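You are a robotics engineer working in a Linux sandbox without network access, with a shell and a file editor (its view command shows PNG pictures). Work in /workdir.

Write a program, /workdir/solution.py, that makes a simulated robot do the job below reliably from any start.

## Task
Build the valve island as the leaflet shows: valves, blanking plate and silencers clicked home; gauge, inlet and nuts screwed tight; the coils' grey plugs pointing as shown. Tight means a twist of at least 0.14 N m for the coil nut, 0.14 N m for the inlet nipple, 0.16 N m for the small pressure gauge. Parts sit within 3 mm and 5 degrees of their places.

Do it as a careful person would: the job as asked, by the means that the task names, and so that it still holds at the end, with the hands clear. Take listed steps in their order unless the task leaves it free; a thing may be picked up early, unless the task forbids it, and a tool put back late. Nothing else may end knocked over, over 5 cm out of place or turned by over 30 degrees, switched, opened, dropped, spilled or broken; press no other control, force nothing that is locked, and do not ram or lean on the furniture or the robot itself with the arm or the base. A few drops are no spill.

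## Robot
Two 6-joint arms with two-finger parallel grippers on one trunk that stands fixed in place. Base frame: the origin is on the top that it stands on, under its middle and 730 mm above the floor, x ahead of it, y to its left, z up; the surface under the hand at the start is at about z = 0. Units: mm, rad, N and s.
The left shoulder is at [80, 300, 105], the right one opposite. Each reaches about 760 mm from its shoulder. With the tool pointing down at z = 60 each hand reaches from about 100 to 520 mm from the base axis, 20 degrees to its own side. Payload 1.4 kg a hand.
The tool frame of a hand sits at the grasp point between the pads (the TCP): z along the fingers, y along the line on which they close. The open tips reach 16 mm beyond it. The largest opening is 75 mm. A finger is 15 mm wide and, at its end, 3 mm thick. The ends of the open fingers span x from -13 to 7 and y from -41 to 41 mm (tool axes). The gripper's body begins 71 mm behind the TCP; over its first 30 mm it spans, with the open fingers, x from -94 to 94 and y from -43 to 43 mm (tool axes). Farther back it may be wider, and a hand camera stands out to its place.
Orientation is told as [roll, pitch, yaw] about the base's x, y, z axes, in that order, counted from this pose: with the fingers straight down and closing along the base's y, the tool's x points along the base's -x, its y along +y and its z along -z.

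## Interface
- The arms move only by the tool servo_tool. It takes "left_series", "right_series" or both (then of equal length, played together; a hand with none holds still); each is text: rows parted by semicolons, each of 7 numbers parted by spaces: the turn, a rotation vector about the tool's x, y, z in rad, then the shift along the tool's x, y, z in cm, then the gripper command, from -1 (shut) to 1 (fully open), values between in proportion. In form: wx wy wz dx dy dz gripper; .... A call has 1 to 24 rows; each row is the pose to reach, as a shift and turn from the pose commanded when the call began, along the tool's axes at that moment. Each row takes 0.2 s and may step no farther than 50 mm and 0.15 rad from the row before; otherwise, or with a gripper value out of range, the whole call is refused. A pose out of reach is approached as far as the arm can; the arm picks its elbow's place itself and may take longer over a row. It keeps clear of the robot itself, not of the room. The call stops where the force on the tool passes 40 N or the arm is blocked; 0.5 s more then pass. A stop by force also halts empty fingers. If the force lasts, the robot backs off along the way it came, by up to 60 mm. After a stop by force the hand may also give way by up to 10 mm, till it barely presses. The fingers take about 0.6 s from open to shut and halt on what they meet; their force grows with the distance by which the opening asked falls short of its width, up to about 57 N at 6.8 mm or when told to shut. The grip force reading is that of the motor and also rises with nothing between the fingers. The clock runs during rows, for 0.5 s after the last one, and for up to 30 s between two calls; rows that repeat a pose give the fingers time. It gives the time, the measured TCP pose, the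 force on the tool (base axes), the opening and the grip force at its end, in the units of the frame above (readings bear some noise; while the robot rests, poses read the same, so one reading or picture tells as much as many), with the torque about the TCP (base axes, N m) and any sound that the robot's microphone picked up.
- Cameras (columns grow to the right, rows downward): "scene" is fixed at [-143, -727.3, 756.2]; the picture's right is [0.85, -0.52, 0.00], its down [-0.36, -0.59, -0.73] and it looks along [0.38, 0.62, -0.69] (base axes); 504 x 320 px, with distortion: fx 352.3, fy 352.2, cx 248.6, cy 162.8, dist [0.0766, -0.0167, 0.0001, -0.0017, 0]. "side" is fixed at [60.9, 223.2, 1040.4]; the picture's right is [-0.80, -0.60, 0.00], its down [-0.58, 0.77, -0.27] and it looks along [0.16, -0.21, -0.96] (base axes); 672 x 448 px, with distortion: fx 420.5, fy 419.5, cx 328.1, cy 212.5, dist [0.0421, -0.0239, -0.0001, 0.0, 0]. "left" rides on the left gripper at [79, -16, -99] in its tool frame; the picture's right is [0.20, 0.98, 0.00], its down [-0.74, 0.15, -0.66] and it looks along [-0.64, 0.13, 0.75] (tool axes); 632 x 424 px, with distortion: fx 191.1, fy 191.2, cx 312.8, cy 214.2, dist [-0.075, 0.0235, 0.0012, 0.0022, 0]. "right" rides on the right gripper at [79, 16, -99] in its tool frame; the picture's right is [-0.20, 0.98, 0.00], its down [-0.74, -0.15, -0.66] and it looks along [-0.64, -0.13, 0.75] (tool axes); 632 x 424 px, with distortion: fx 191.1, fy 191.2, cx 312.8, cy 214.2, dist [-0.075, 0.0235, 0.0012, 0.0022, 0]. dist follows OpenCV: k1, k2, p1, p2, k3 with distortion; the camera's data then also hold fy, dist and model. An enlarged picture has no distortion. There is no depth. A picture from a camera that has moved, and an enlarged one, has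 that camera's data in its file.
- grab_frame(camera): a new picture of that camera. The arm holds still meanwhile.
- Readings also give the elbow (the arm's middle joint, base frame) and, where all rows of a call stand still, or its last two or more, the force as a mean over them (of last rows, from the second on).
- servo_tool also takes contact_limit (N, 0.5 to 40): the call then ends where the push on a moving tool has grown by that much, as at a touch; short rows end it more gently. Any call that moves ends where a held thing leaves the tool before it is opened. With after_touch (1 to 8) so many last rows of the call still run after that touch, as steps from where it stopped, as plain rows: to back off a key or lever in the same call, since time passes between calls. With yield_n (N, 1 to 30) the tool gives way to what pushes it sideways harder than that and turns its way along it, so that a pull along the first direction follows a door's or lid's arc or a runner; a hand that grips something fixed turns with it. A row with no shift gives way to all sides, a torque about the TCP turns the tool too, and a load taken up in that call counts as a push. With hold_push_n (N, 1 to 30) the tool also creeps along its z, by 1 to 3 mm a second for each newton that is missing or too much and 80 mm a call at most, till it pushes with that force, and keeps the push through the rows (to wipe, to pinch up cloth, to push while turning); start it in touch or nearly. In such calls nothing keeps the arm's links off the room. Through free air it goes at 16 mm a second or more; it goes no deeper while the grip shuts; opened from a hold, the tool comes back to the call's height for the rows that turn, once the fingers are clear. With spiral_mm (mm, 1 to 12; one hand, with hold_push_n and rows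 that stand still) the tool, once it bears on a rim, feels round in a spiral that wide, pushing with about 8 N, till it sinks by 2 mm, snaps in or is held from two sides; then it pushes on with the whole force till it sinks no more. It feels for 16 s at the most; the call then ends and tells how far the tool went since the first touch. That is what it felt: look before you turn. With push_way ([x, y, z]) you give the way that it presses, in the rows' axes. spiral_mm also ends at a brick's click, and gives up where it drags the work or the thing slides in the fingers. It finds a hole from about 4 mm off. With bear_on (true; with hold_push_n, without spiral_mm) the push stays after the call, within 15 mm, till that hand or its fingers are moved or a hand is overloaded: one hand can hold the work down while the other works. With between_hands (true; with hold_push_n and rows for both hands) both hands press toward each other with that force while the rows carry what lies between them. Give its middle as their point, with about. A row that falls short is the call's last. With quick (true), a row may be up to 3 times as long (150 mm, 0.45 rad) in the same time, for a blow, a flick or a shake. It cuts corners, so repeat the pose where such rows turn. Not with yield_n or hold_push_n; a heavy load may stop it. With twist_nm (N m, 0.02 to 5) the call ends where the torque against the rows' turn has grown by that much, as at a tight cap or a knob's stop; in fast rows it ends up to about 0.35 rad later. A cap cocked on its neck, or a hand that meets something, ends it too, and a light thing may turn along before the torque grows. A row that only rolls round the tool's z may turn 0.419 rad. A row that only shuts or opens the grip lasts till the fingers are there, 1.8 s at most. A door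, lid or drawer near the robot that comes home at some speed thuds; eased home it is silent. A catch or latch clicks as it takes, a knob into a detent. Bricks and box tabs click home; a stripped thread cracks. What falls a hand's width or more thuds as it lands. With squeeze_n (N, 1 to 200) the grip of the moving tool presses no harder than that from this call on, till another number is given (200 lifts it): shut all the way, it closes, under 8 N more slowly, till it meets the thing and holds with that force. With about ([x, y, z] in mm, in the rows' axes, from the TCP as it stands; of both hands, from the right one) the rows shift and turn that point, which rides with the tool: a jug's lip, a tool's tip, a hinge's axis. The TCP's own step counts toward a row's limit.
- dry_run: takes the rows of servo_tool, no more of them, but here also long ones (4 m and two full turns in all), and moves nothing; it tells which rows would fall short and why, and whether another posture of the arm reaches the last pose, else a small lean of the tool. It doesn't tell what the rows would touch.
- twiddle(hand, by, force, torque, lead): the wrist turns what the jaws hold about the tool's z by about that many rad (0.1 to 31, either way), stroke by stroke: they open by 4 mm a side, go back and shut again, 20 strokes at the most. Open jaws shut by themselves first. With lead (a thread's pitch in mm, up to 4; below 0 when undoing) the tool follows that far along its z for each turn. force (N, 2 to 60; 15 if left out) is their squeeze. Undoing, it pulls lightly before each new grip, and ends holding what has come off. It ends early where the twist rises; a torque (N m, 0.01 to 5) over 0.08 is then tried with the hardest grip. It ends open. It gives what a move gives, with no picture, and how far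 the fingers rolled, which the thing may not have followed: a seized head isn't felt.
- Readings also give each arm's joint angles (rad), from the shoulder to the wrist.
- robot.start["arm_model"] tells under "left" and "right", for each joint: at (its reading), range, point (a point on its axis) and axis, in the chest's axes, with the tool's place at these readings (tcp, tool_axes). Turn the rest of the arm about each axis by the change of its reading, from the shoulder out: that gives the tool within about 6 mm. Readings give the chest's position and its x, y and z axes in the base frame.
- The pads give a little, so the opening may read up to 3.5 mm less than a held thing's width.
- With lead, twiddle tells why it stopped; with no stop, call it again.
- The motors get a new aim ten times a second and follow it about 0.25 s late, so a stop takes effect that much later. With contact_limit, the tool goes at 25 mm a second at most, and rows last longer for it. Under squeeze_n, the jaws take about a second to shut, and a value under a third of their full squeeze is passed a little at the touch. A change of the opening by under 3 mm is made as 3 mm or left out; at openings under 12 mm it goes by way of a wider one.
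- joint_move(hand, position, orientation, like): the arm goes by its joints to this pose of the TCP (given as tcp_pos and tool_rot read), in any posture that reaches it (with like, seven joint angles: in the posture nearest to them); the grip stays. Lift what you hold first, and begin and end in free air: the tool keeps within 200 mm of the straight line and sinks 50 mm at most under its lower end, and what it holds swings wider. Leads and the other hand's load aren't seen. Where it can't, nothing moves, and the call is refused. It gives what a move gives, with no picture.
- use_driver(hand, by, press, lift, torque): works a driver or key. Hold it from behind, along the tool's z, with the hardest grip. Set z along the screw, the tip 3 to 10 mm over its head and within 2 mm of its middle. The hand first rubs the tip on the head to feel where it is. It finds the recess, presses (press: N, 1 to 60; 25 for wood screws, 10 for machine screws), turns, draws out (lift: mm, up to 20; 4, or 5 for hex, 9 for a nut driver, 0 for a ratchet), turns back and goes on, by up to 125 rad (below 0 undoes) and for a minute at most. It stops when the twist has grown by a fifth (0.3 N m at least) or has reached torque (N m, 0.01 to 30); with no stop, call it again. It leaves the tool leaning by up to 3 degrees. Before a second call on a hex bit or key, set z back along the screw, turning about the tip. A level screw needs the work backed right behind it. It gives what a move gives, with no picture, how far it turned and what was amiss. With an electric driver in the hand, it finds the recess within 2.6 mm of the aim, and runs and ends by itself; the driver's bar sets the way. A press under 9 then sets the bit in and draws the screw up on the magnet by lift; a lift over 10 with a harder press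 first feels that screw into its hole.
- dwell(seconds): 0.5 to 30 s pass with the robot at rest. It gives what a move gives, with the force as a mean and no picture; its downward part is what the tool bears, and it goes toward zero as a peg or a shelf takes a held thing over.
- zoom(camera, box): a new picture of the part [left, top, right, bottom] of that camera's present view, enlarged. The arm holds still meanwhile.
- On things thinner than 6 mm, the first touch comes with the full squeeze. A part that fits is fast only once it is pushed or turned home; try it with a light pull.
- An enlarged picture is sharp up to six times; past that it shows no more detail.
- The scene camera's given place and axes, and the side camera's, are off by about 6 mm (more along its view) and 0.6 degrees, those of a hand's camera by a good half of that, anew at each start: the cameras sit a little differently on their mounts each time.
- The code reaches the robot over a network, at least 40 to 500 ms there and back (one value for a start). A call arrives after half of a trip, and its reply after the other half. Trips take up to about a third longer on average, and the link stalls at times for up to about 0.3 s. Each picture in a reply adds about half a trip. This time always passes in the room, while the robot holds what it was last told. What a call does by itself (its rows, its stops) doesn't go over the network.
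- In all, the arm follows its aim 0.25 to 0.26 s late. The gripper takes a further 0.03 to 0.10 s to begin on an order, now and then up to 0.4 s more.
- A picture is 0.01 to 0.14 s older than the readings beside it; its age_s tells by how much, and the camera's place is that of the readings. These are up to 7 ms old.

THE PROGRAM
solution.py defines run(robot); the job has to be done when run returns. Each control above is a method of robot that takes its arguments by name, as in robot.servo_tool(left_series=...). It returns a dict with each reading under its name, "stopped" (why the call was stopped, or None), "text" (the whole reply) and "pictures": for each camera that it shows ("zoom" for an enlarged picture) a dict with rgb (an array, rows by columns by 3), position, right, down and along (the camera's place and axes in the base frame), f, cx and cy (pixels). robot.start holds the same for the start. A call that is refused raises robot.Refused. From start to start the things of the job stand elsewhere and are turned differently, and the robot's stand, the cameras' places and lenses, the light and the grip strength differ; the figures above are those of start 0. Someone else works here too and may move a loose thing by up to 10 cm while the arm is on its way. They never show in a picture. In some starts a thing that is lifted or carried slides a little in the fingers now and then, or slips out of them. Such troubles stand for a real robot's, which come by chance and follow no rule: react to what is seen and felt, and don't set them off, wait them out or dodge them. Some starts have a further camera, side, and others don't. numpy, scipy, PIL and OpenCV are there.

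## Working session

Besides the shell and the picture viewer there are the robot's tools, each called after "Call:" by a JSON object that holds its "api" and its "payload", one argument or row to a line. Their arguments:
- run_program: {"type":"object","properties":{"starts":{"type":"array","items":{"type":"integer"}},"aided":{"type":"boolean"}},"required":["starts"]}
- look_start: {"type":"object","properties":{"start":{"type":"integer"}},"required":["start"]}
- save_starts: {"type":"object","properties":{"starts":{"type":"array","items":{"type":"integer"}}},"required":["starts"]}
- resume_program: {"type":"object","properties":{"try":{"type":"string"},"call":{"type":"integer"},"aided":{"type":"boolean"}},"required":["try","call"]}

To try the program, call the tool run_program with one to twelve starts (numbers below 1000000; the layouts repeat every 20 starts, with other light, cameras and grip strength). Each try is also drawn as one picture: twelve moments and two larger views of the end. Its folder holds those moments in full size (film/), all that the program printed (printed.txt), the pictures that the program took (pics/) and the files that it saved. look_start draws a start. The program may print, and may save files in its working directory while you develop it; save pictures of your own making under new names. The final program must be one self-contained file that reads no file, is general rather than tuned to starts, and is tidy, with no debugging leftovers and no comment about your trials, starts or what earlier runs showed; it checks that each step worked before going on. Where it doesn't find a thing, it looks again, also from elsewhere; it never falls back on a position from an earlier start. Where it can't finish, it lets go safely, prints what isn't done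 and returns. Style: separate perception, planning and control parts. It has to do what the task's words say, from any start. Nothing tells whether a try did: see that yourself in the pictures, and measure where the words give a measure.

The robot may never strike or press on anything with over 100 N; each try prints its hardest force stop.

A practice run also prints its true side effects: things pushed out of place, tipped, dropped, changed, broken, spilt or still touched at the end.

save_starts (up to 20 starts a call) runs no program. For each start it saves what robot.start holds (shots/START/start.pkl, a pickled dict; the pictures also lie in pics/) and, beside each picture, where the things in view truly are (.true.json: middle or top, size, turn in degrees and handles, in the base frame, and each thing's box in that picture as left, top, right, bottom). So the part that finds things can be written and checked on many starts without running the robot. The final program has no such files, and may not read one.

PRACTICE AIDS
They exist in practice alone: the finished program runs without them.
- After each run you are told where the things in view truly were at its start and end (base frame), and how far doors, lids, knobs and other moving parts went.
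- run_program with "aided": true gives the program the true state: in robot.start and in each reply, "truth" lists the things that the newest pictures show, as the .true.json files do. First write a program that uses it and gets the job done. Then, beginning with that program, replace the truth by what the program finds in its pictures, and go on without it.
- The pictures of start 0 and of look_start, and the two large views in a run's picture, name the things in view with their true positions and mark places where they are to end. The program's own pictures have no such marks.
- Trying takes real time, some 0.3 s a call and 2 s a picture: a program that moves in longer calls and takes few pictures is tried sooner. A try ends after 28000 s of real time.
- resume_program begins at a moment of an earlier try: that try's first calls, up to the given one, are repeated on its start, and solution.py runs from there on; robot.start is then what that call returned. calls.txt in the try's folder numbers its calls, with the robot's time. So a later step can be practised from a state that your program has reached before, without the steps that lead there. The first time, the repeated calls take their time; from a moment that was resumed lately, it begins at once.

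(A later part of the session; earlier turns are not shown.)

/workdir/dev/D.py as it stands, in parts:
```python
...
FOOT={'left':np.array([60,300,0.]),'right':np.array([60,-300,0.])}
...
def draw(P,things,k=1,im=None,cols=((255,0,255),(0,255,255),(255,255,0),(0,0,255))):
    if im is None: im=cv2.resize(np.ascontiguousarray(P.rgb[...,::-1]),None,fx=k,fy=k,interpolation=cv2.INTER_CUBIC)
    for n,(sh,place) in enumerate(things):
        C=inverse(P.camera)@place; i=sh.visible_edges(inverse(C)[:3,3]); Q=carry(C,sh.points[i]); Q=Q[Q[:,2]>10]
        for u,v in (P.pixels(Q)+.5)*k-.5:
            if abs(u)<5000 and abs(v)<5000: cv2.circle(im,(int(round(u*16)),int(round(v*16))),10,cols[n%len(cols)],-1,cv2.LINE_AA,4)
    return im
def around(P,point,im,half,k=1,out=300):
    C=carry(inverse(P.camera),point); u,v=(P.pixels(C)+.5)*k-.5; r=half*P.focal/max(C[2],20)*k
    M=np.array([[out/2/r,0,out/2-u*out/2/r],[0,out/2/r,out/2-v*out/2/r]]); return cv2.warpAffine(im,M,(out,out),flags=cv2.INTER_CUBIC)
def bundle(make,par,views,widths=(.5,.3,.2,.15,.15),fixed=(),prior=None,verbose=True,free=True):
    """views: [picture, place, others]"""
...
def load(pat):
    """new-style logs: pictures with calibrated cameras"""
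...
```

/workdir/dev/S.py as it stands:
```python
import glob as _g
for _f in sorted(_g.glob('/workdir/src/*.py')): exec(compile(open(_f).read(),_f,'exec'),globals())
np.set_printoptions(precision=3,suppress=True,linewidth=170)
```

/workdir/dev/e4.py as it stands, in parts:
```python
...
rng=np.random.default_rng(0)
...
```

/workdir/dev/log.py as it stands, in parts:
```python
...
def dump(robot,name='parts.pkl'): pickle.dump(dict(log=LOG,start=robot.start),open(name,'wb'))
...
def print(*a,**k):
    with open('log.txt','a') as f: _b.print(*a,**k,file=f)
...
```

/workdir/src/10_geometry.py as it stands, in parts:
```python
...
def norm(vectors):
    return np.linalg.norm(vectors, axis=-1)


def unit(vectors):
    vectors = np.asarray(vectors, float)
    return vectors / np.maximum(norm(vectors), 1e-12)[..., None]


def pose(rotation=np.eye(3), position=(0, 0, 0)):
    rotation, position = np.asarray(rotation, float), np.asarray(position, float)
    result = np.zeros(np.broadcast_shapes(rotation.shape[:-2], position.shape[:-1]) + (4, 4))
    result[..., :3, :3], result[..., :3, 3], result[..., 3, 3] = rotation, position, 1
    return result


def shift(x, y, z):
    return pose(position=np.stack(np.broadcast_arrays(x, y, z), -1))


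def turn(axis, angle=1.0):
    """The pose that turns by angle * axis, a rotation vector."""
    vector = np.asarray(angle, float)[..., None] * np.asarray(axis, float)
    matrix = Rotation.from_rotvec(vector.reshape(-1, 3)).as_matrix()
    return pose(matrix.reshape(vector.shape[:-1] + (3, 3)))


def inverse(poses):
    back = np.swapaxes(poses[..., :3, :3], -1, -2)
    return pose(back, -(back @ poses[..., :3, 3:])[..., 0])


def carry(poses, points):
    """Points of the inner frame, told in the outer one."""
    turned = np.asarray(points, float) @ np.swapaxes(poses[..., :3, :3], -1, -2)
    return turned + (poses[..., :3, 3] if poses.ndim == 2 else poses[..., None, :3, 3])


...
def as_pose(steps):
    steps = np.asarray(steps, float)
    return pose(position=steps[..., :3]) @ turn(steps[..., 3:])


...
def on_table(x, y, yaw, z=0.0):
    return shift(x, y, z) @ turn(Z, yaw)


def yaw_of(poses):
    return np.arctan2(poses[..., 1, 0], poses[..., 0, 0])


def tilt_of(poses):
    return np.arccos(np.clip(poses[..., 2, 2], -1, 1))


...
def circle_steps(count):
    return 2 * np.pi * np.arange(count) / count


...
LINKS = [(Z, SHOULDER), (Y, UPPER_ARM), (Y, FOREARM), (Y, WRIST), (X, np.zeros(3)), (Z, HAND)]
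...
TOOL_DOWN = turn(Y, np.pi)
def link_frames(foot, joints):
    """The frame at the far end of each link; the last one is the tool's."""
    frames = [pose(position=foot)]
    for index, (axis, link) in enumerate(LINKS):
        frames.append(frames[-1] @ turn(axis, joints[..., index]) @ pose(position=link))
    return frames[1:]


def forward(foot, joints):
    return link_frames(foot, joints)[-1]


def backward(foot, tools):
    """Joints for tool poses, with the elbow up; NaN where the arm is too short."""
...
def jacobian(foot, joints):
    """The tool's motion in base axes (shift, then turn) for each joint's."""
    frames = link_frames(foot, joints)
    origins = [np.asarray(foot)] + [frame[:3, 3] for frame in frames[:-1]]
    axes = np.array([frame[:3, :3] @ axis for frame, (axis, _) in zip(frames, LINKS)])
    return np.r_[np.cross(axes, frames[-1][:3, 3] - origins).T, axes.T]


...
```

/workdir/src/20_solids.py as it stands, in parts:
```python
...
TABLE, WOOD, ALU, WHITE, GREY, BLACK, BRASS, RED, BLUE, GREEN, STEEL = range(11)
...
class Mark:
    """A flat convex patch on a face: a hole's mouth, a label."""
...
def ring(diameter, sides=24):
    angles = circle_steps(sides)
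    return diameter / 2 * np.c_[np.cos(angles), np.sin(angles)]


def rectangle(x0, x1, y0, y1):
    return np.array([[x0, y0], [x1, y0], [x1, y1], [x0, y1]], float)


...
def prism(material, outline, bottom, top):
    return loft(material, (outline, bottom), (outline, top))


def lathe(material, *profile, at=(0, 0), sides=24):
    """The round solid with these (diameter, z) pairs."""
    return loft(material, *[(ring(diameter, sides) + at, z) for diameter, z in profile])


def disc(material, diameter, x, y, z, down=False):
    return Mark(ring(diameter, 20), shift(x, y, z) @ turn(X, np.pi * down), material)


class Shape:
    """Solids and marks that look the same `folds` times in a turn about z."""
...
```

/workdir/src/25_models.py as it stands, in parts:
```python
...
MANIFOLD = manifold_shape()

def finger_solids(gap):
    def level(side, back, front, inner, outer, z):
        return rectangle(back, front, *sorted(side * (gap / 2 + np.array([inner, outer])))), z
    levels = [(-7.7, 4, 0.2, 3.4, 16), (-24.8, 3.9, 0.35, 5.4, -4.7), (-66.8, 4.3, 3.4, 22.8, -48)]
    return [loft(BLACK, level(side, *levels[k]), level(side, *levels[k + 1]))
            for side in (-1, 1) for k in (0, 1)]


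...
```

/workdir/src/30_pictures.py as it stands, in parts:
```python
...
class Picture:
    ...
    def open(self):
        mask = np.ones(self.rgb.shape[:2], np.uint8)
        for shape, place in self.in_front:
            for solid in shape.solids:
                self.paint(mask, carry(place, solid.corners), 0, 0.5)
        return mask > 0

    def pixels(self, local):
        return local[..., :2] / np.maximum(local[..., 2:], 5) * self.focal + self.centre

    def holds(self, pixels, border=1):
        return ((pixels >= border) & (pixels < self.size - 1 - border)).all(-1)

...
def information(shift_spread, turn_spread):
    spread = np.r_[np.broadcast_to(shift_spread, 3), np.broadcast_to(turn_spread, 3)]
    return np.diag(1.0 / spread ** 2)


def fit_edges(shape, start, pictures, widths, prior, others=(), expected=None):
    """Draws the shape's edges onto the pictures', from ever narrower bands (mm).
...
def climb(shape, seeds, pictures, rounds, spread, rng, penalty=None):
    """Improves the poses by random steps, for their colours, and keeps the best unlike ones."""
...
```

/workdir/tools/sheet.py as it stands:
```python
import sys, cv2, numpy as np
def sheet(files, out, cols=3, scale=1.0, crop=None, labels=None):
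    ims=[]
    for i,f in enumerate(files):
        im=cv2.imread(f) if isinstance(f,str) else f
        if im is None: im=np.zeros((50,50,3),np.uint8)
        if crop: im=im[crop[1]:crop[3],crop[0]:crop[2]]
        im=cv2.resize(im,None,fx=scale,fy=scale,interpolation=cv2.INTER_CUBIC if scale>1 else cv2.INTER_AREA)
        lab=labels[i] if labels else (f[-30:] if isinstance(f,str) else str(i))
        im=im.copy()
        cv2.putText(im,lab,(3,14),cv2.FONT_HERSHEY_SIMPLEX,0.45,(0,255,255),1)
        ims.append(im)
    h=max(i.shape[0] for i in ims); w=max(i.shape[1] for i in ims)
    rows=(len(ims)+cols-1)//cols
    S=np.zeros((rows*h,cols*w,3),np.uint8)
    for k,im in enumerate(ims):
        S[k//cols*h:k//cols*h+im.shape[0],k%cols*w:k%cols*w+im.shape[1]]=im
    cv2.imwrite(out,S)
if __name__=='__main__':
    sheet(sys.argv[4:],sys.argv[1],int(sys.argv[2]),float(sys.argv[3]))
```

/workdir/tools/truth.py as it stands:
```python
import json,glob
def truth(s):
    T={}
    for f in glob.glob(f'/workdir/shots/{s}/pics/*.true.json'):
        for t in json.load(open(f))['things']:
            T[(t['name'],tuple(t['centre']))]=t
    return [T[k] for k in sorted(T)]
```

View /tmp/a.png

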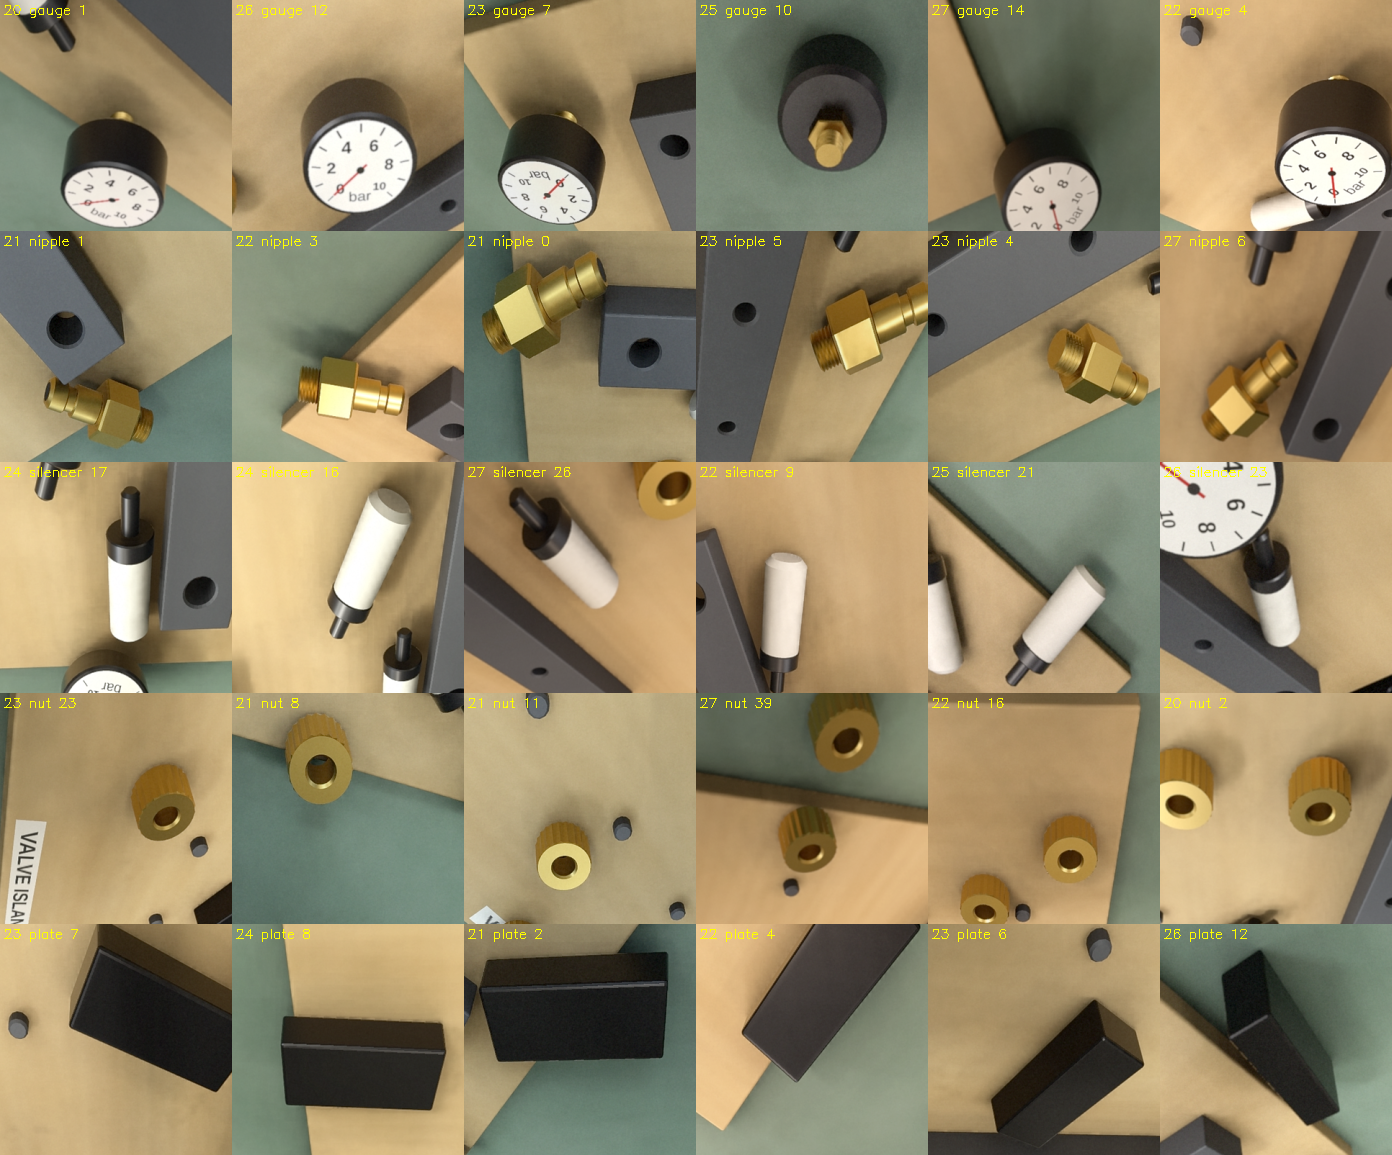

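```bash
cd /workdir; cat > dev/m_parts.py <<'E'
import sys; sys.path[:0]=['dev']
from D import *
np.set_printoptions(precision=2,suppress=True,linewidth=170)
R=rectangle
def hexa(af): return ring(af/np.cos(np.pi/6),6)
def valve(p,counts=None,m=BLUE):
    S=[prism(m,R(-p['w'],p['w'],-p['l'],p['l']),0,p['h']),lathe(STEEL,(p['d'],p['h']),(p['d'],p['s1']),at=(0,p['ys']),sides=16),lathe(STEEL,(p['dt'],p['s1']),(p['dt'],p['top']),at=(0,p['ys']),sides=16)]
    S+=[lathe(STEEL,(p['df'],p['h']),(p['df'],p['hf']),at=(0,y),sides=16) for y in(p['y1'],p['y2'])]
    M=[disc(STEEL,p['dh'],0,y,0,True) for y in(-p['yh'],p['yh'])]+[Mark(R(-p['lw'],p['lw'],p['l0'],p['l1']),shift(0,-p['l'],0)@turn(X,np.pi/2),WHITE)]
    return Shape(S,M,1.5,counts=counts)
def coil(p,counts=None):
    S=[prism(BLACK,R(-p['w'],p['w'],-p['l'],p['l']),0,p['h']),prism(GREY,R(-p['pw'],p['pw'],p['l'],p['pl']),p['p0'],p['p1'])]
    return Shape(S,[disc(STEEL,p['d'],0,0,p['h']),disc(STEEL,p['d'],0,0,0,True),disc(STEEL,p['dl'],0,p['yl'],p['p1'])],1.5,counts=counts)
def plate(p,counts=None): return Shape([prism(BLACK,R(-p['w'],p['w'],-p['l'],p['l']),0,p['h'])],[],1.5,2,counts=counts)
def nut(p,counts=None): return Shape([lathe(BRASS,(p['d'],0),(p['d'],p['h']))],[disc(STEEL,p['b'],0,0,p['h']),disc(STEEL,p['b'],0,0,0,True)],1.5,24,counts=counts)
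def silencer(p,counts=None):
    return Shape([lathe(BLACK,(p['ds'],0),(p['ds'],p['z1']),sides=16),lathe(BLACK,(p['dc'],p['z1']),(p['dc'],p['z2'])),lathe(WHITE,(p['d'],p['z2']),(p['d'],p['z3']),(p['dt'],p['h']))],[],1.5,24,counts=counts)
def nipple(p,counts=None):
    return Shape([lathe(BRASS,(p['dt'],0),(p['dt'],p['z1'])),prism(BRASS,hexa(p['af']),p['z1'],p['z2']),lathe(BRASS,(p['d'],p['z2']),(p['d'],p['g0'])),lathe(BRASS,(p['dg'],p['g0']),(p['dg'],p['g1'])),lathe(BRASS,(p['d'],p['g1']),(p['d'],p['z3']),(p['de'],p['h']))],[],1.5,6,counts=counts)
def gauge(p,counts=None):
    return Shape([lathe(BRASS,(p['dt'],0),(p['dt'],p['z1']),sides=16),prism(BRASS,hexa(p['af']),p['z1'],p['z2']),lathe(BLACK,(p['d0'],p['z2']),(p['d'],p['z3']),(p['d'],p['z4']),(p['d1'],p['h']),sides=36)],[Mark(ring(p['dd'],36),shift(0,0,p['h']),WHITE)],1.5,6,counts=counts)
G=dict(valve=(valve,dict(w=12.3,l=28.8,h=30,d=8,dt=7.5,s1=58,top=67,ys=15,df=10,hf=37,y1=-8,y2=-21,dh=9,yh=15,lw=8,l0=12,l1=23),('top','l')),
 solenoid=(coil,dict(w=11.6,l=13.6,h=27.6,pw=9,pl=29.6,p0=4,p1=24,d=10,dl=4,yl=22),('h',)),plate=(plate,dict(w=12.3,l=28.8,h=15.8),('l',)),
 nut=(nut,dict(d=20.6,h=12,b=8.6),('h',)),silencer=(silencer,dict(ds=6,z1=12,dc=16,z2=18,d=15,z3=47.5,dt=11,h=50),('h',)),
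 nipple=(nipple,dict(dt=13,z1=8,af=20,z2=20,d=12,g0=31,dg=9,g1=34,z3=40.5,de=10,h=42),('h',)),
 gauge=(gauge,dict(dt=9.7,z1=8,af=14,z2=15,d0=36,d=40,z3=17,z4=33.5,d1=37,h=35,dd=34),('d',)))
def to_mine(l):
    t=[t for t in truth(l['s']%20) if 'manif' in t['name']][0]
    return l['res']['man']@inverse(on_table(*t['centre'][:2],np.radians(t['yaw'])))
def seeds_for(sh,t,M,n=24):
    tilt=np.radians(t['tilt']); a,b=np.meshgrid(circle_steps(n),circle_steps(12 if sh.folds>2 or t['tilt']%90 else 4) if t['tilt']%180 else [0])
    Rr=turn(Z,a.ravel())@turn(X,tilt)@turn(Z,b.ravel()); return pose(position=carry(M,t['centre']))@Rr@pose(position=-sh.centre)
if __name__=='__main__':
  L=load('runs/013_start2[0-7]/parts.pkl'); rng=np.random.default_rng(0); OUT={}
  for k in sys.argv[1].split(','):
    make,par,fixed=G[k]; V=[]
    for l in L:
        if k not in l['tag']: continue
        t=min(truth(l['s']%20),key=lambda t:norm(t['centre']-l['target']))
        sh=make(par,None,{'b':BLUE,'r':RED,'g':GREEN}[l['tag'][0]]) if k=='valve' else make(par)
        se=seeds_for(sh,t,to_mine(l)); c=carry(se[0],sh.centre)
        pen=lambda T:3*norm(carry(T,[sh.centre])[:,0]-c)**2/8+300*(tilt_of(T)-np.radians(t['tilt']))**2
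        T,sc=climb(sh,se,[l['P']],[(30,10,1),(10,40,.6),(5,60,.3)],(5,.15),rng,pen)
        if k=='nipple': T=np.r_[T,T[:2]@pose(position=sh.centre)@turn(X,np.pi)@pose(position=-sh.centre)]
        f=max((fit_edges(sh,s,[l['P']],(3,1.5,.8,.4),information(6,.15)) for s in T),key=lambda f:f.matched-.35*f.length)
        V.append([l['P'],f.place,[],f.share,l,t])
    print(k,len(V),np.percentile([v[3] for v in V],[10,25,50,90]))
    good=[v for v in V if v[3]>np.percentile([v[3] for v in V],30)]
    par=bundle(make,par,good,(.6,.4,.3,.3,.25,.25),fixed=fixed,prior=information(3,.1)); sh=make(par)
    print('   centre err',np.array([carry(inverse(to_mine(v[4]))@v[1],sh.centre)-v[5]['centre'] for v in good]).std(0),np.array([carry(inverse(to_mine(v[4]))@v[1],sh.centre)-v[5]['centre'] for v in good]).mean(0))
    OUT[k]=[around(v[0],carry(v[1],sh.centre),draw(v[0],[(sh,v[1])],1),sh.radius*1.1,1,280) for v in good[::max(1,len(good)//5)][:5]]
    pickle.dump((par,[(v[4]['run'],v[0].centre,v[0].camera,v[1],v[3],v[4]['tag']) for v in V]),open(f'/tmp/fit_{k}.pkl','wb'))
  sheet(sum(OUT.values(),[]),sys.argv[2],5,1)
E
export OMP_NUM_THREADS=1 OPENBLAS_NUM_THREADS=1; (python dev/m_parts.py valve,solenoid,plate /tmp/a.png > /tmp/o1 2>&1 & python dev/m_parts.py nut,silencer,nipple,gauge /tmp/b.png > /tmp/o2 2>&1; wait); cat /tmp/o1 /tmp/o2
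```

```text
valve 48 [0.62 0.68 0.74 0.8 ]
0.752 {'w': 12.08, 'h': 29.71, 'd': 8.91, 'dt': 7.26, 's1': 57.86, 'ys': 14.17, 'df': 9.02, 'hf': 36.97, 'y1': -8.85, 'y2': -21.84, 'dh': 8.43, 'yh': 14.93, 'lw': 7.95, 'l0': 12.94, 'l1': 21.92}
   centre err [2.27 1.9  1.34] [-0.7   2.53 -1.22]
solenoid 40 [0.57 0.64 0.7  0.75]
0.682 {'w': 11.85, 'l': 13.84, 'pw': 8.89, 'pl': 29.95, 'p0': 6.16, 'p1': 25.17, 'd': 9.61, 'dl': 2.74, 'yl': 22.21}
   centre err [2.77 4.04 2.21] [-0.38  3.49 -5.13]
plate 16 [0.7  0.82 0.86 0.92]
0.873 {'w': 12.15, 'h': 15.38}
   centre err [3.78 3.05 2.45] [-5.24 -0.97 -2.04]
nut 42 [0.74 0.76 0.77 0.82]
0.753 {'d': 21.21, 'b': 7.96}
   centre err [3.63 4.48 2.38] [-1.67 -1.9  -5.63]
silencer 28 [0.72 0.78 0.82 0.86]
0.837 {'ds': 5.78, 'z1': 11.41, 'dc': 15.6, 'z2': 17.38, 'd': 15.18, 'z3': 47.91, 'dt': 11.19}
   centre err [3.58 3.76 1.59] [-3.44 -2.21 -4.39]
nipple 8 [0.63 0.69 0.72 0.75]
0.779 {'dt': 13.03, 'z1': 8.45, 'af': 20.15, 'z2': 21.09, 'd': 11.42, 'g0': 32.01, 'dg': 8.91, 'g1': 34.91, 'z3': 40.84, 'de': 8.68}
   centre err [2.75 2.24 1.1 ] [-3.05 -3.57 -1.46]
gauge 16 [0.66 0.68 0.71 0.75]
0.903 {'dt': 9.0, 'z1': 8.56, 'af': 13.85, 'z2': 15.0, 'd0': 36.13, 'z3': 17.2, 'z4': 34.36, 'd1': 36.24, 'h': 35.4, 'dd': 36.24}
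   centre err [3.24 2.27 0.45] [-3.98 -1.27 -1.72]
```

```bash
cd /workdir; python -c "
import cv2,numpy as np
a=cv2.imread('/tmp/a.png');b=cv2.imread('/tmp/b.png');cv2.imwrite('/tmp/a.png',cv2.resize(np.vstack([a,b]),None,fx=.75,fy=.75,interpolation=cv2.INTER_AREA))"
```

```text
(no output)
```

View /tmp/a.png

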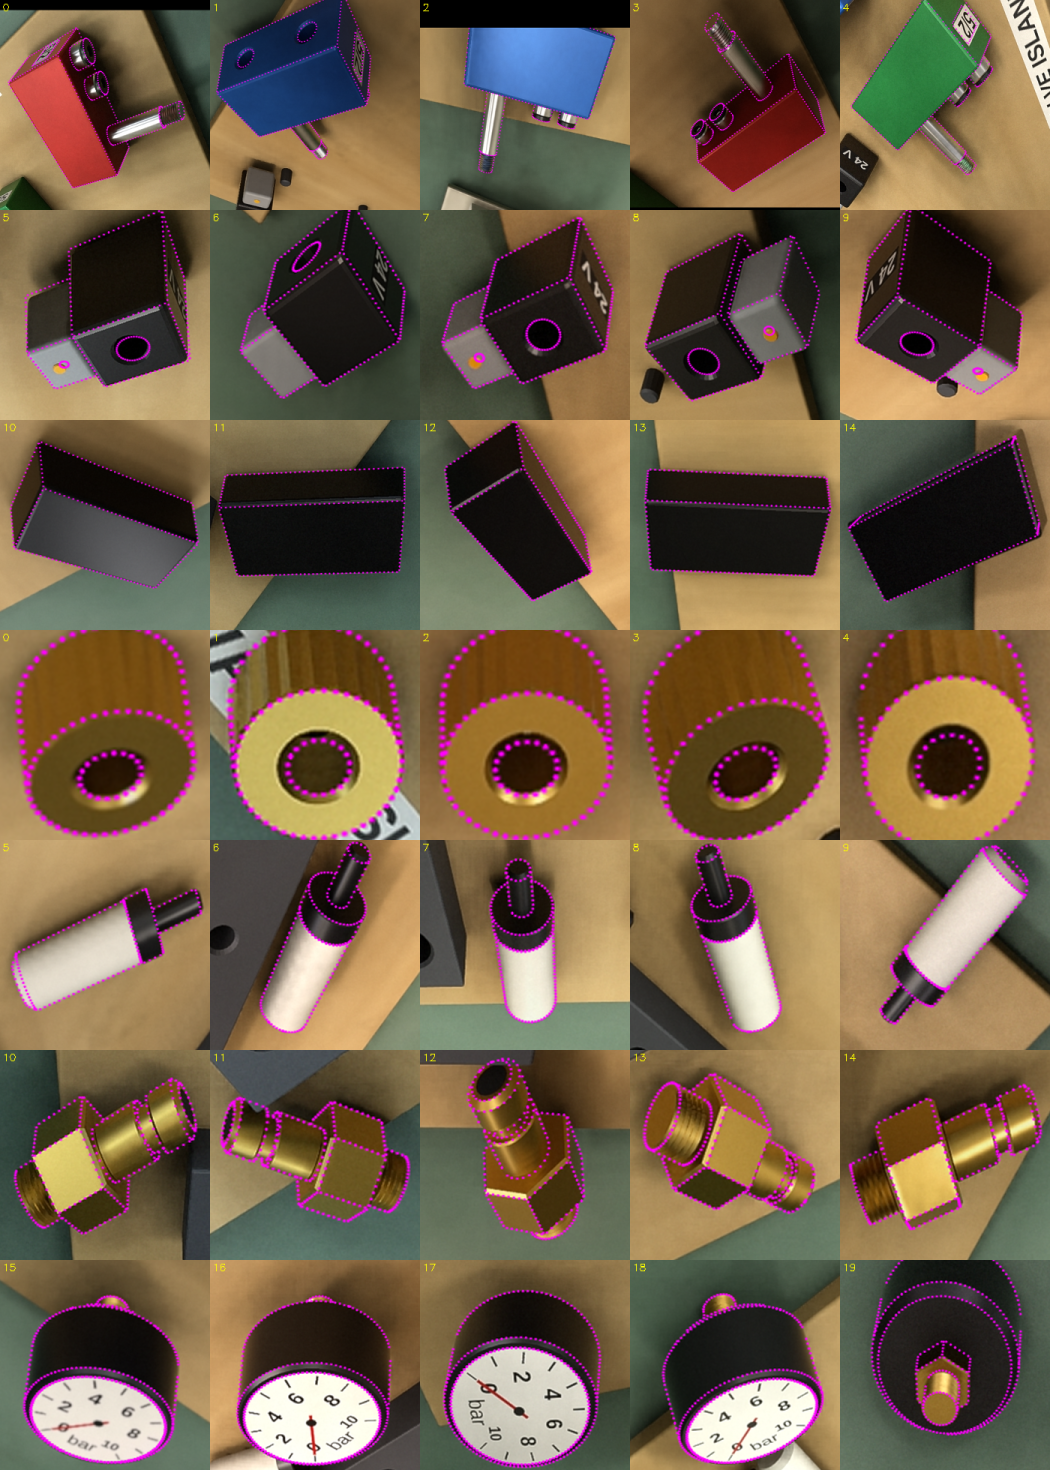

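```bash
cd /workdir; cat > dev/c3.py <<'E'
import sys; sys.path[:0]=['dev']
from m_parts import *
L=load('runs/013_start2[0-7]/parts.pkl'); rng=np.random.default_rng(0); O=[]
FIT={}
for k in G:
    par,V=pickle.load(open(f'/tmp/fit_{k}.pkl','rb')); sh=G[k][0](par); it=iter(V); med=np.percentile([v[4] for v in V],20)
    for l in L:
        if k in l['tag']:
            v=next(it); t=min(truth(l['s']%20),key=lambda t:norm(t['centre']-l['target']))
            f=fit_edges(sh,v[3],[l['P']],(.8,.4,.3),information(6,.15))
            if v[4]>med: l['obs']=dict(kind=k,C=inverse(l['P'].camera)@f.place,c=sh.centre,t=t,info=f.information)
for l in L:
    if l['tag'] in('cal','over'):
        st=[l['res']['man']@as_pose(s) for s in np.r_[np.zeros((1,6)),rng.normal(size=(2,6))*[2,2,2,.01,.01,.005]]]
        f=max((fit_edges(MANIFOLD,s,[l['P']],(3,1.5,.7,.4,.3),information(10,.05)) for s in st),key=lambda f:f.share)
        if f.share>.65: l['obs']=dict(kind='man',C=inverse(l['P'].camera)@f.place,c=np.array([0,0,20.]),t=[t for t in truth(l['s']%20) if 'manif' in t['name']][0],info=f.information)
prev={}
for l in L:
    if 'obs' in l: O.append(dict(l['obs'],s=l['s'],h=l['hand'],q=l['q'],fm=l['res']['fmounts'][l['i']],dq=np.sign(l['q']-prev.get((l['s'],l['hand']),l['q'])),e=l['res']['errors'][l['i']]))
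    prev[l['s'],l['hand']]=l['q']
pickle.dump(O,open('/tmp/obs.pkl','wb')); print(len(O))
E
python dev/c3.py
cat > dev/c4.py <<'E'
import sys; sys.path[:0]=['dev']
from D import *
from scipy.optimize import least_squares
np.set_printoptions(precision=3,suppress=True,linewidth=190)
O=pickle.load(open('/tmp/obs.pkl','rb')); kinds=sorted({o['kind'] for o in O}); SC={k:1. for k in kinds}
def grav(q):
    F=link_frames(np.zeros(3),q); org=[np.zeros(q.shape[:-1]+(3,))]+[f[...,:3,3] for f in F[:-1]]
    ms=[0,1.2,1.0,.4,.35,.9]; com=[(org[i]+F[i][...,:3,3])/2 for i in range(6)]; com[5]=carry(F[5],[[-40,0,-100]])[...,0,:]
    return np.stack([sum((np.cross(com[k]-org[i],[0,0,-9.81e-3*ms[k]])*(F[i][...,:3,:3]@LINKS[i][0])).sum(-1) for k in range(i,6)) for i in range(6)],-1)
def solve(S,use):
    h=S[0]['h']; q=np.array([o['q'] for o in S]); C=np.array([o['C']@pose(position=o['c']) for o in S]); g=grav(q); dq=np.array([o['dq'] for o in S]); fm=S[0]['fm']
    C[:,:3,3]*=np.array([SC[o['kind']] for o in S])[:,None]; tc=np.array([o['t']['centre'] for o in S]); man=np.array([o['kind']=='man' for o in S])
    flat=np.array([o['t']['tilt']==0 and o['kind'] in('man','valve','solenoid') for o in S]); yaw=np.radians([o['t']['yaw'] for o in S])
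    def raw(x):
        e=x[:6]+('g' in use)*x[18:24]*g; e[:,0]-=.0022*dq[:,0]
        T=forward(FOOT[h]+('f' in use)*x[12:15],q+e)@fm@as_pose(x[6:12])@C
        d=T[:,:3,3]-tc; u=unit(T[:,:3,3]-(T@inverse(C))[:,:3,3])
        return d,u,T
    def res(x):
        d,u,T=raw(x); al=(d*u).sum(1)
        return np.r_[((d-al[:,None]*u)/.7).ravel(),al/np.where(man,.8,1.8),(T[flat,:2,2]/np.where(man,.005,.02)[flat,None]).ravel(),((yaw_of(T)-yaw+np.pi)%(2*np.pi)-np.pi-x[15])[man]/.003,x[:6]/.05,x[6:9]/1.5,x[9:12]/.004,x[12:15]/15,x[15:18]/.005,x[18:24]/.02]
    r=least_squares(res,np.zeros(24),x_scale='jac',loss='soft_l1',f_scale=1.5); d,u,T=raw(r.x)
    return r,d,(d*u).sum(1)/norm(C[:,:3,3])
groups=[[o for o in O if o['s']==s and o['h']==h] for s in sorted({o['s'] for o in O}) for h in('left','right')]
for it in range(4):
    al=np.concatenate([solve(S,'fg')[2] for S in groups]); ks=np.array([o['kind'] for S in groups for o in S])
    for k in kinds:
        if k!='man': SC[k]*=1-np.median(al[ks==k])
print({k:(round(SC[k],4),round(float(1.5*np.median(np.abs(al[ks==k]))),4)) for k in kinds})
for use in('','f','g','fg'): print(use,sum(2*solve(S,use)[0].cost for S in groups))
for S in groups:
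    r,d,_=solve(S,'fg'); print(S[0]['s'],S[0]['h'][0],r.x[:6],r.x[6:9].round(1),r.x[12:15].round(1),r.x[19:23],np.median(np.abs(d),0).round(1))
E
python dev/c4.py
```

```text
306
{'gauge': (np.float64(0.992), 0.0031), 'man': (1.0, 0.0033), 'nipple': (np.float64(0.991), 0.0096), 'nut': (np.float64(0.9648), 0.0054), 'plate': (np.float64(0.9962), 0.0034), 'silencer': (np.float64(0.9788), 0.0065), 'solenoid': (np.float64(0.9724), 0.0077), 'valve': (np.float64(0.9979), 0.0036)}
 8490.422803048048
f 1807.6630533191656
g 7484.43386734747
fg 1510.604869931572
20 l [-0.008 -0.016 -0.011  0.008 -0.025  0.002] [-0.6 -0.2 -0.5] [ 4.  -2.2  0.2] [0.002 0.004 0.01  0.019] [0.4 0.5 0.4]
20 r [-0.002 -0.01   0.003 -0.055 -0.019  0.027] [ 0.2 -0.6 -0.8] [-13.1  -3.1   1.2] [ 0.001 -0.001  0.008  0.019] [0.2 0.3 0.4]
21 l [-0.01  -0.008  0.018 -0.026 -0.027  0.005] [ 0.1  1.3 -2.3] [-2.8 -1.4  0.6] [ 0.001 -0.002  0.007  0.008] [0.3 0.3 0.7]
21 r [ 0.004 -0.007  0.001  0.052  0.005  0.011] [ 0.2 -0.9 -1.8] [11.7 -0.7 -3.3] [ 0.001 -0.001  0.007  0.016] [0.4 0.4 0.4]
22 l [-0.007 -0.011  0.024  0.024 -0.025  0.01 ] [-0.2  0.2 -0.4] [10.3 -2.1  2.5] [ 0.002 -0.001  0.01   0.025] [0.7 0.5 0.7]
22 r [-0.01  -0.002 -0.011 -0.045 -0.047 -0.035] [ 0.2  0.1 -1.8] [-14.4  -3.6  -5.1] [ 0.    -0.001 -0.003  0.001] [0.5 0.7 0.9]
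23 l [ 0.     0.001 -0.031  0.067  0.004 -0.022] [-0.1 -0.1 -1.7] [11.6  2.2 -4.5] [0.001 0.002 0.005 0.015] [0.3 0.5 0.5]
23 r [-0.009 -0.001  0.001 -0.049 -0.018  0.008] [-0.1 -0.1 -1.9] [-15.1  -0.3  -1.7] [ 0.001 -0.003  0.008  0.008] [0.6 0.5 0.5]
24 l [ 0.001 -0.015 -0.024  0.049  0.019 -0.024] [-0.   0.6 -3.4] [10.9  3.2 -4.9] [ 0.002  0.004 -0.004  0.005] [0.3 0.3 0.8]
24 r [ 0.001 -0.013 -0.016 -0.026 -0.012  0.01 ] [-0.9 -0.5 -2.4] [-7.3 -2.4 -3.5] [0.001 0.001 0.006 0.008] [0.4 0.5 0.4]
25 l [-0.013 -0.013 -0.016 -0.005 -0.045  0.04 ] [ 0.3 -0.1 -2.9] [-0.9 -4.7 -3.1] [0.001 0.003 0.003 0.01 ] [0.4 0.3 0.6]
25 r [-0.    -0.008 -0.019  0.054 -0.008 -0.051] [ 0.1  0.3 -3.4] [12.8  1.5 -5.4] [ 0.002  0.003 -0.    -0.003] [0.3 0.8 1.1]
26 l [-0.001 -0.002  0.003  0.057  0.028 -0.022] [-0.  -0.3 -0. ] [14.7  4.7 -1.7] [ 0.001 -0.001  0.011  0.022] [0.6 0.5 0.5]
26 r [ 0.014 -0.015 -0.009 -0.026  0.034 -0.028] [ 0.2  0.1 -1.5] [-2.6  2.7  1. ] [0.002 0.004 0.003 0.015] [0.4 0.4 0.6]
27 l [ 0.006 -0.009 -0.024 -0.058  0.021  0.035] [ 0.  -0.6 -1.2] [-17.7   0.1   0.4] [ 0.002  0.002 -0.     0.02 ] [0.3 0.2 0.7]
27 r [ 0.007 -0.002 -0.004  0.01   0.019 -0.011] [-0.2  0.5 -1.3] [ 4.4  0.9 -0.2] [0.001 0.002 0.003 0.009] [0.4 0.5 0.8]
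```

```bash
cd /workdir; cat >> dev/c4.py <<'E'
Xs=np.array([solve(S,'fg')[0].x for S in groups]); F=Xs[:,12:15]
for r in(250,300,338,380):
  for z in(60,120,200):
    J=jacobian(np.zeros(3),backward(np.zeros(3),shift(r,0,z)@TOOL_DOWN))[:3]; e=Xs[:,:6].copy(); e[:,1]+=.009
    d=F+e@J.T; print(r,z,d.mean(0).round(1),d.std(0).round(1))
print(np.linalg.lstsq(np.c_[Xs[:,:6],np.ones(16)],F,rcond=None)[0].T.round(0)); print(Xs[:,:6].std(0),Xs[:,6:12].mean(0),Xs[:,6:12].std(0))
E
python dev/c4.py | tail -16
```

```text
250 60 [ 2.   0.1 -0.4] [3.6 0.7 3.1]
250 120 [ 1.7  0.1 -0.4] [2.8 0.7 3.2]
250 200 [ 1.2  0.1 -0.4] [1.9 0.7 3.1]
300 60 [ 2.   0.1 -0.4] [3.5 0.5 3.3]
300 120 [ 1.6  0.1 -0.4] [2.7 0.5 3.4]
300 200 [ 1.1  0.1 -0.5] [1.8 0.5 3.2]
338 60 [ 1.9  0.  -0.4] [3.3 0.5 3.5]
338 120 [ 1.5  0.  -0.4] [2.6 0.5 3.5]
338 200 [ 0.9  0.  -0.6] [1.8 0.5 3.3]
380 60 [ 1.7 -0.1 -0.5] [3.1 0.7 3.6]
380 120 [ 1.3 -0.1 -0.5] [2.3 0.7 3.6]
380 200 [nan nan nan] [nan nan nan]
[[  38. -292.  142.  251.    7.  -21.   -1.]
 [-228.   12.   -2.    3.  138.  -37.    0.]
 [ -23.  -98.  108.  -19.   49.   23.   -1.]]
[0.007 0.005 0.015 0.043 0.024 0.025] [-0.049 -0.026 -1.711  0.001  0.     0.   ] [0.305 0.522 0.977 0.003 0.001 0.001]
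```

```bash
cd /workdir
cat > /tmp/v.py <<'E'
import sys; sys.path.insert(0,'dev')
from m_parts import *
ims=[]
for s in(20,27):
    L=load(f'runs/013_start{s}/parts.pkl'); M=to_mine(L[0]); c=1.5
    xs=np.arange(620,60,-c); ys=np.arange(700,-700,-c)
    Gd=carry(M,np.stack(list(np.meshgrid(xs,ys,indexing='ij'))+[np.full((len(xs),len(ys)),9.)],-1).reshape(-1,3))
    best=np.zeros(len(Gd)); out=np.zeros((len(Gd),3),np.uint8)
    for l in L:
        if l['tag'] not in('survey','wide'): continue
        P=l['P']; loc=carry(inverse(P.camera),Gd); uv=P.pixels(loc); ok=P.holds(uv)&(loc[:,2]>30); i=np.rint(uv[ok]).astype(int); ok[ok]=P.open[i[:,1],i[:,0]]
        w=ok*unit(P.camera[:3,3]-Gd)[:,2]**4*(1 if l['tag']=='survey' else .1); k=w>best; i=np.rint(uv[k]).astype(int); out[k]=P.rgb[i[:,1],i[:,0],::-1]; best[k]=w[k]
    ims.append(out.reshape(len(xs),len(ys),3))
W=[np.ascontiguousarray(l['P'].rgb[...,::-1]) for l in L if l['tag']=='wide']
sheet(W,'/tmp/b.png',2,.735); b=cv2.imread('/tmp/b.png'); a=np.vstack(ims); cv2.imwrite('/tmp/a.png',np.vstack([a[:,:b.shape[1]],b]))
E
python /tmp/v.py
```

```text
(no output)
```

View /tmp/a.png

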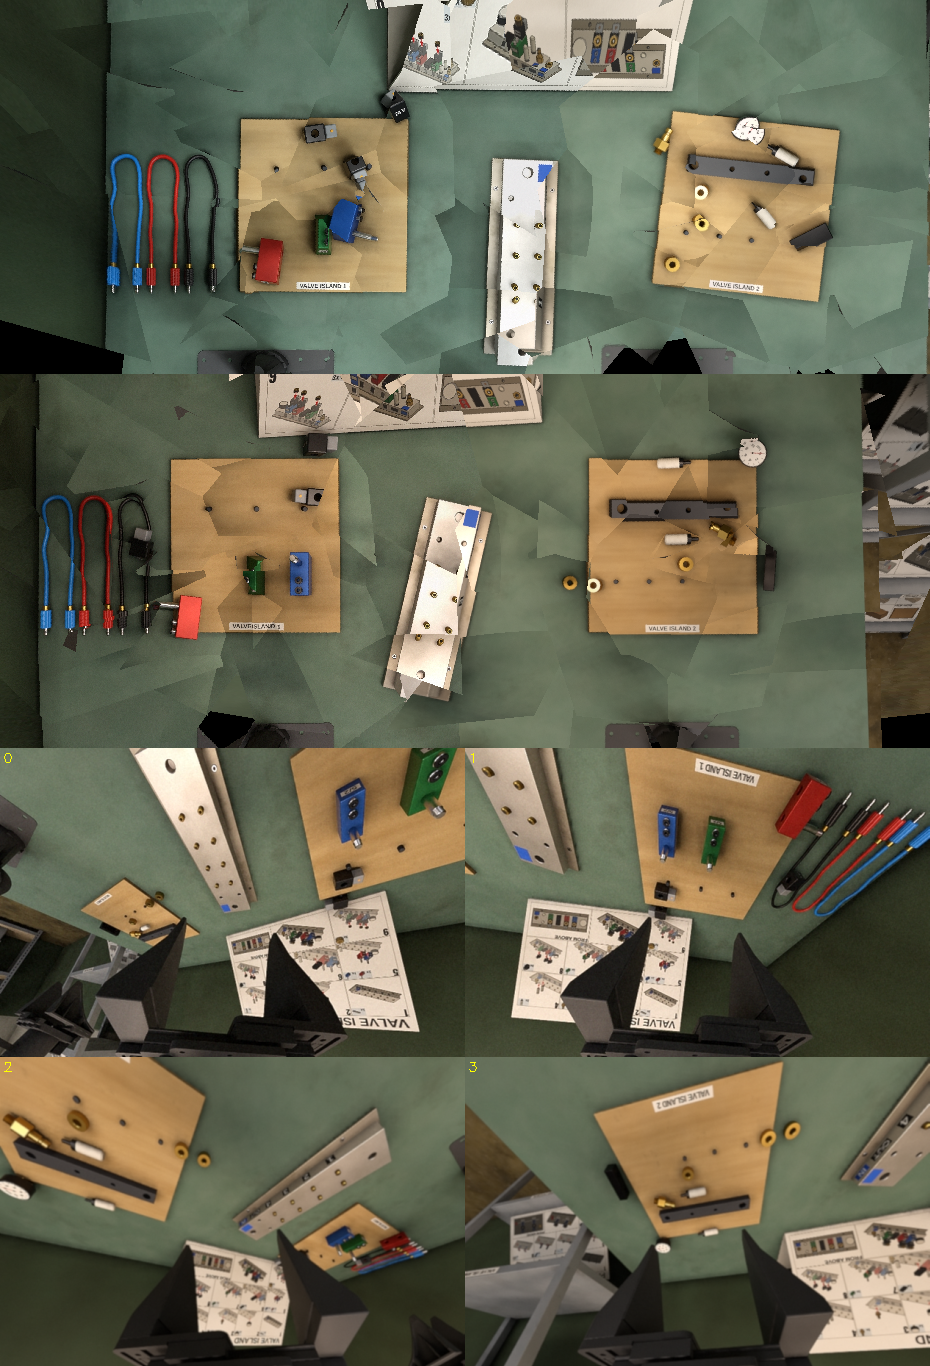

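```bash
cd /workdir; python - <<'E'
s=open('src/25_models.py').read()
new='''def hexagon(across_flats):
    return ring(across_flats / np.cos(np.pi / 6), 6)


def valve_shape(colour):
    fittings = [lathe(STEEL, (9, 29.8), (9, 37), at=(0, y), sides=16) for y in (-8.9, -21.9)]
    label = Mark(rectangle(-8, 8, 13, 22), shift(0, -28.75, 0) @ turn(X, np.pi / 2), WHITE)
    return Shape([prism(colour, rectangle(-12.1, 12.1, -28.75, 28.75), 0.2, 29.8),
                  lathe(STEEL, (8.9, 29.8), (8.9, 58), at=(0, STEM), sides=16),
                  lathe(STEEL, (7.3, 58), (7.3, 67), at=(0, STEM), sides=16), *fittings],
                 [label, *[disc(STEEL, 8.8, 0, y, 0.2, down=True) for y in (-15, 15)]])


STEM, VALVE_HEIGHT, COIL_HEIGHT = 14.1, 30.0, 28.0
COIL = Shape([prism(BLACK, rectangle(-11.5, 11.5, -13.45, 13.45), 0.55, 27.45),
              prism(GREY, rectangle(-8.65, 8.65, 13.45, 29.2), 6.55, 25.05),
              lathe(BRASS, (3.9, 25.05), (3.9, 26), at=(0, 22), sides=16)],
             [disc(STEEL, 10, 0, 0, 27.45), disc(STEEL, 10, 0, 0, 0.55, down=True)])
PLATE = Shape([prism(BLACK, rectangle(-12.1, 12.1, -28.7, 28.7), 0.35, 15.65)],
              [disc(STEEL, 8.8, 0, y, 0.35, down=True) for y in (-15, 15)], folds=2)
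NUT = Shape([lathe(BRASS, (20.45, 0.2), (20.45, 11.8))],
            [disc(STEEL, 9.6, 0, 0, 11.8), disc(STEEL, 9.6, 0, 0, 0.2, down=True)], folds=1000)
SILENCER = Shape([lathe(BLACK, (5.7, 0.5), (5.7, 11.7), sides=16),
                  lathe(BLACK, (15.3, 11.7), (15.3, 17.5)),
                  lathe(WHITE, (14.85, 17.5), (14.85, 47.4), (10.95, 49.5))], folds=1000)
NIPPLE = Shape([lathe(BRASS, (12.9, 0.2), (12.9, 8.55)), prism(BRASS, hexagon(19.95), 8.55, 21.1),
                lathe(BRASS, (11.3, 21.1), (11.3, 31.9)), lathe(BRASS, (8.8, 31.9), (8.8, 34.8)),
                lathe(BRASS, (11.3, 34.8), (11.3, 40.7), (8.6, 41.8))],
               [disc(STEEL, 7, 0, 0, 41.8)], folds=6)
GAUGE = Shape([lathe(BRASS, (9.1, 0.1), (9.1, 8.5), sides=16), prism(BRASS, hexagon(13.8), 8.5, 14.9),
               lathe(BLACK, (35.9, 14.9), (39.7, 17.1), (39.7, 34.1), (36.1, 35.15), sides=36)],
              [Mark(ring(35.9, 36), shift(0, 0, 35.15), WHITE)], folds=1000)


'''
s=s.replace('def finger_solids',new+'def finger_solids')
open('src/25_models.py','w').write(s)
E
cat > dev/m_room.py <<'E'
import sys; sys.path[:0]=['dev']
from m_parts import *
def vb(p,counts=None):
    return Shape([prism(WOOD,R(-p['a'],p['a'],-p['b'],p['b']),0,9)]+[lathe(BLACK,(p['d'],9),(p['d'],p['h']),at=(p['x'],p['y']+k*p['s']),sides=16) for k in(-1,0,1)],[Mark(R(p['l0'],p['l1'],-p['lw'],p['lw']),shift(0,0,9),WHITE)],4,counts=counts)
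def fb(p,counts=None):
    s=vb(p); return Shape(s.solids+[prism(BLACK,R(p['b0'],p['b1'],p['c0'],p['c1']),9,p['bh'])],s.marks,4,counts=counts)
def lf(p,counts=None): return Shape([prism(WHITE,R(0,p['h'],-p['w'],p['w']),-1,0)],[],6,counts=counts)
rng=np.random.default_rng(0); ims=[]
LL=[load(f'runs/013_start{s}/parts.pkl') for s in(21,23,24,27)]
for make,par,sg,fx in((vb,dict(a=129.7,b=124.7,d=6,h=19,x=54,y=0,s=70,l0=-127,l1=-115,lw=40),1,('a',)),(fb,dict(a=129.7,b=124.7,d=5,h=16,x=-55,y=31.5,s=50,l0=-127,l1=-115,lw=40,b0=40,b1=68,c0=-95,c1=95,bh=25),-1,('a',))):
    V=[]
    for L in LL:
        b=[t for t in truth(L[0]['s']%20) if 'board' in t['name']][0]; yc=b['centre'][1]-310*np.sign(b['centre'][1])
        T0=to_mine(L[0])@shift(b['centre'][0],yc+sg*310,0); Ps=[l['P'] for l in L if l['tag']=='survey' and l['i']==(sg<0)]
        f=fit_edges(make(par),T0,Ps,(12,6,3,1.5),information([30,30,5],[.02,.02,.1]))
        for P in Ps:
            g=fit_edges(make(par),f.place,[P],(3,1.5,.8),information(3,.015))
            if g.length>500 and g.share>.5: V.append([P,g.place,[]])
    par=bundle(make,par,V,(2,1.5,1,.7,.6,.5),fixed=fx,prior=information(2,.01)); print(len(V))
    ims+=[draw(v[0],[(make(par),v[1])]) for v in V[3::len(V)//2][:2]]
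par=dict(w=210,h=297); V=[]
for L in LL:
    Ps=[l['P'] for l in L if l['tag']=='wide']; sh=lf(par)
    se=on_table(*np.array(np.meshgrid(np.arange(400,600,20),np.arange(-200,150,20),[0])).reshape(3,-1))@turn(Y,-.9)
    rim=Shape([prism(WHITE,R(0,297,-210,210),-1,0),prism(TABLE,R(-50,347,-260,260),-2,-1)],[],100)
    T,sc=climb(rim,se,Ps,[(20,10,1),(8,60,.6),(4,100,.3)],(15,.15),rng)
    f=max((fit_edges(sh,t,Ps,(25,12,6,3,2),information(50,.3)) for t in T),key=lambda f:f.share)
    print(round(f.share,2),f.place[:3,3],np.degrees(Rotation.from_matrix(f.place[:3,:3]).as_euler('xyz')))
    V+=[[P,f.place,[]] for P in Ps]
par=bundle(lf,par,V,(6,4,3,2),prior=information(2,.01))
ims+=[draw(v[0],[(lf(par),v[1])]) for v in V[1::8]]
sheet(ims,'/tmp/a.png',2,.9)
E
python dev/m_room.py
```

```text
0.844 {'b': 124.75, 'd': 7.27, 'h': 18.21, 'x': 55.28, 'y': 0.02, 's': 70.05, 'l0': -126.44, 'l1': -115.28, 'lw': 40.58}
36
0.833 {'b': 124.62, 'd': 0.0, 'h': 12.55, 'x': -53.55, 'y': 34.16, 's': 49.41, 'l0': -126.6, 'l1': -115.34, 'lw': 40.46, 'b0': 42.3, 'b1': 68.13, 'c0': -94.73, 'c1': 94.62, 'bh': 24.41}
44
0.82 [ 526.99 -129.6     1.99] [ -0.51 -59.83   1.13]
0.85 [524.55  -4.72   2.2 ] [  0.12 -60.43   2.42]
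0.84 [433.62   6.61   4.84] [  0.13 -59.53   0.6 ]
0.84 [549.62  83.34   2.72] [ -0.14 -60.04   1.57]
0.853 {'w': 209.24, 'h': 298.94}
```

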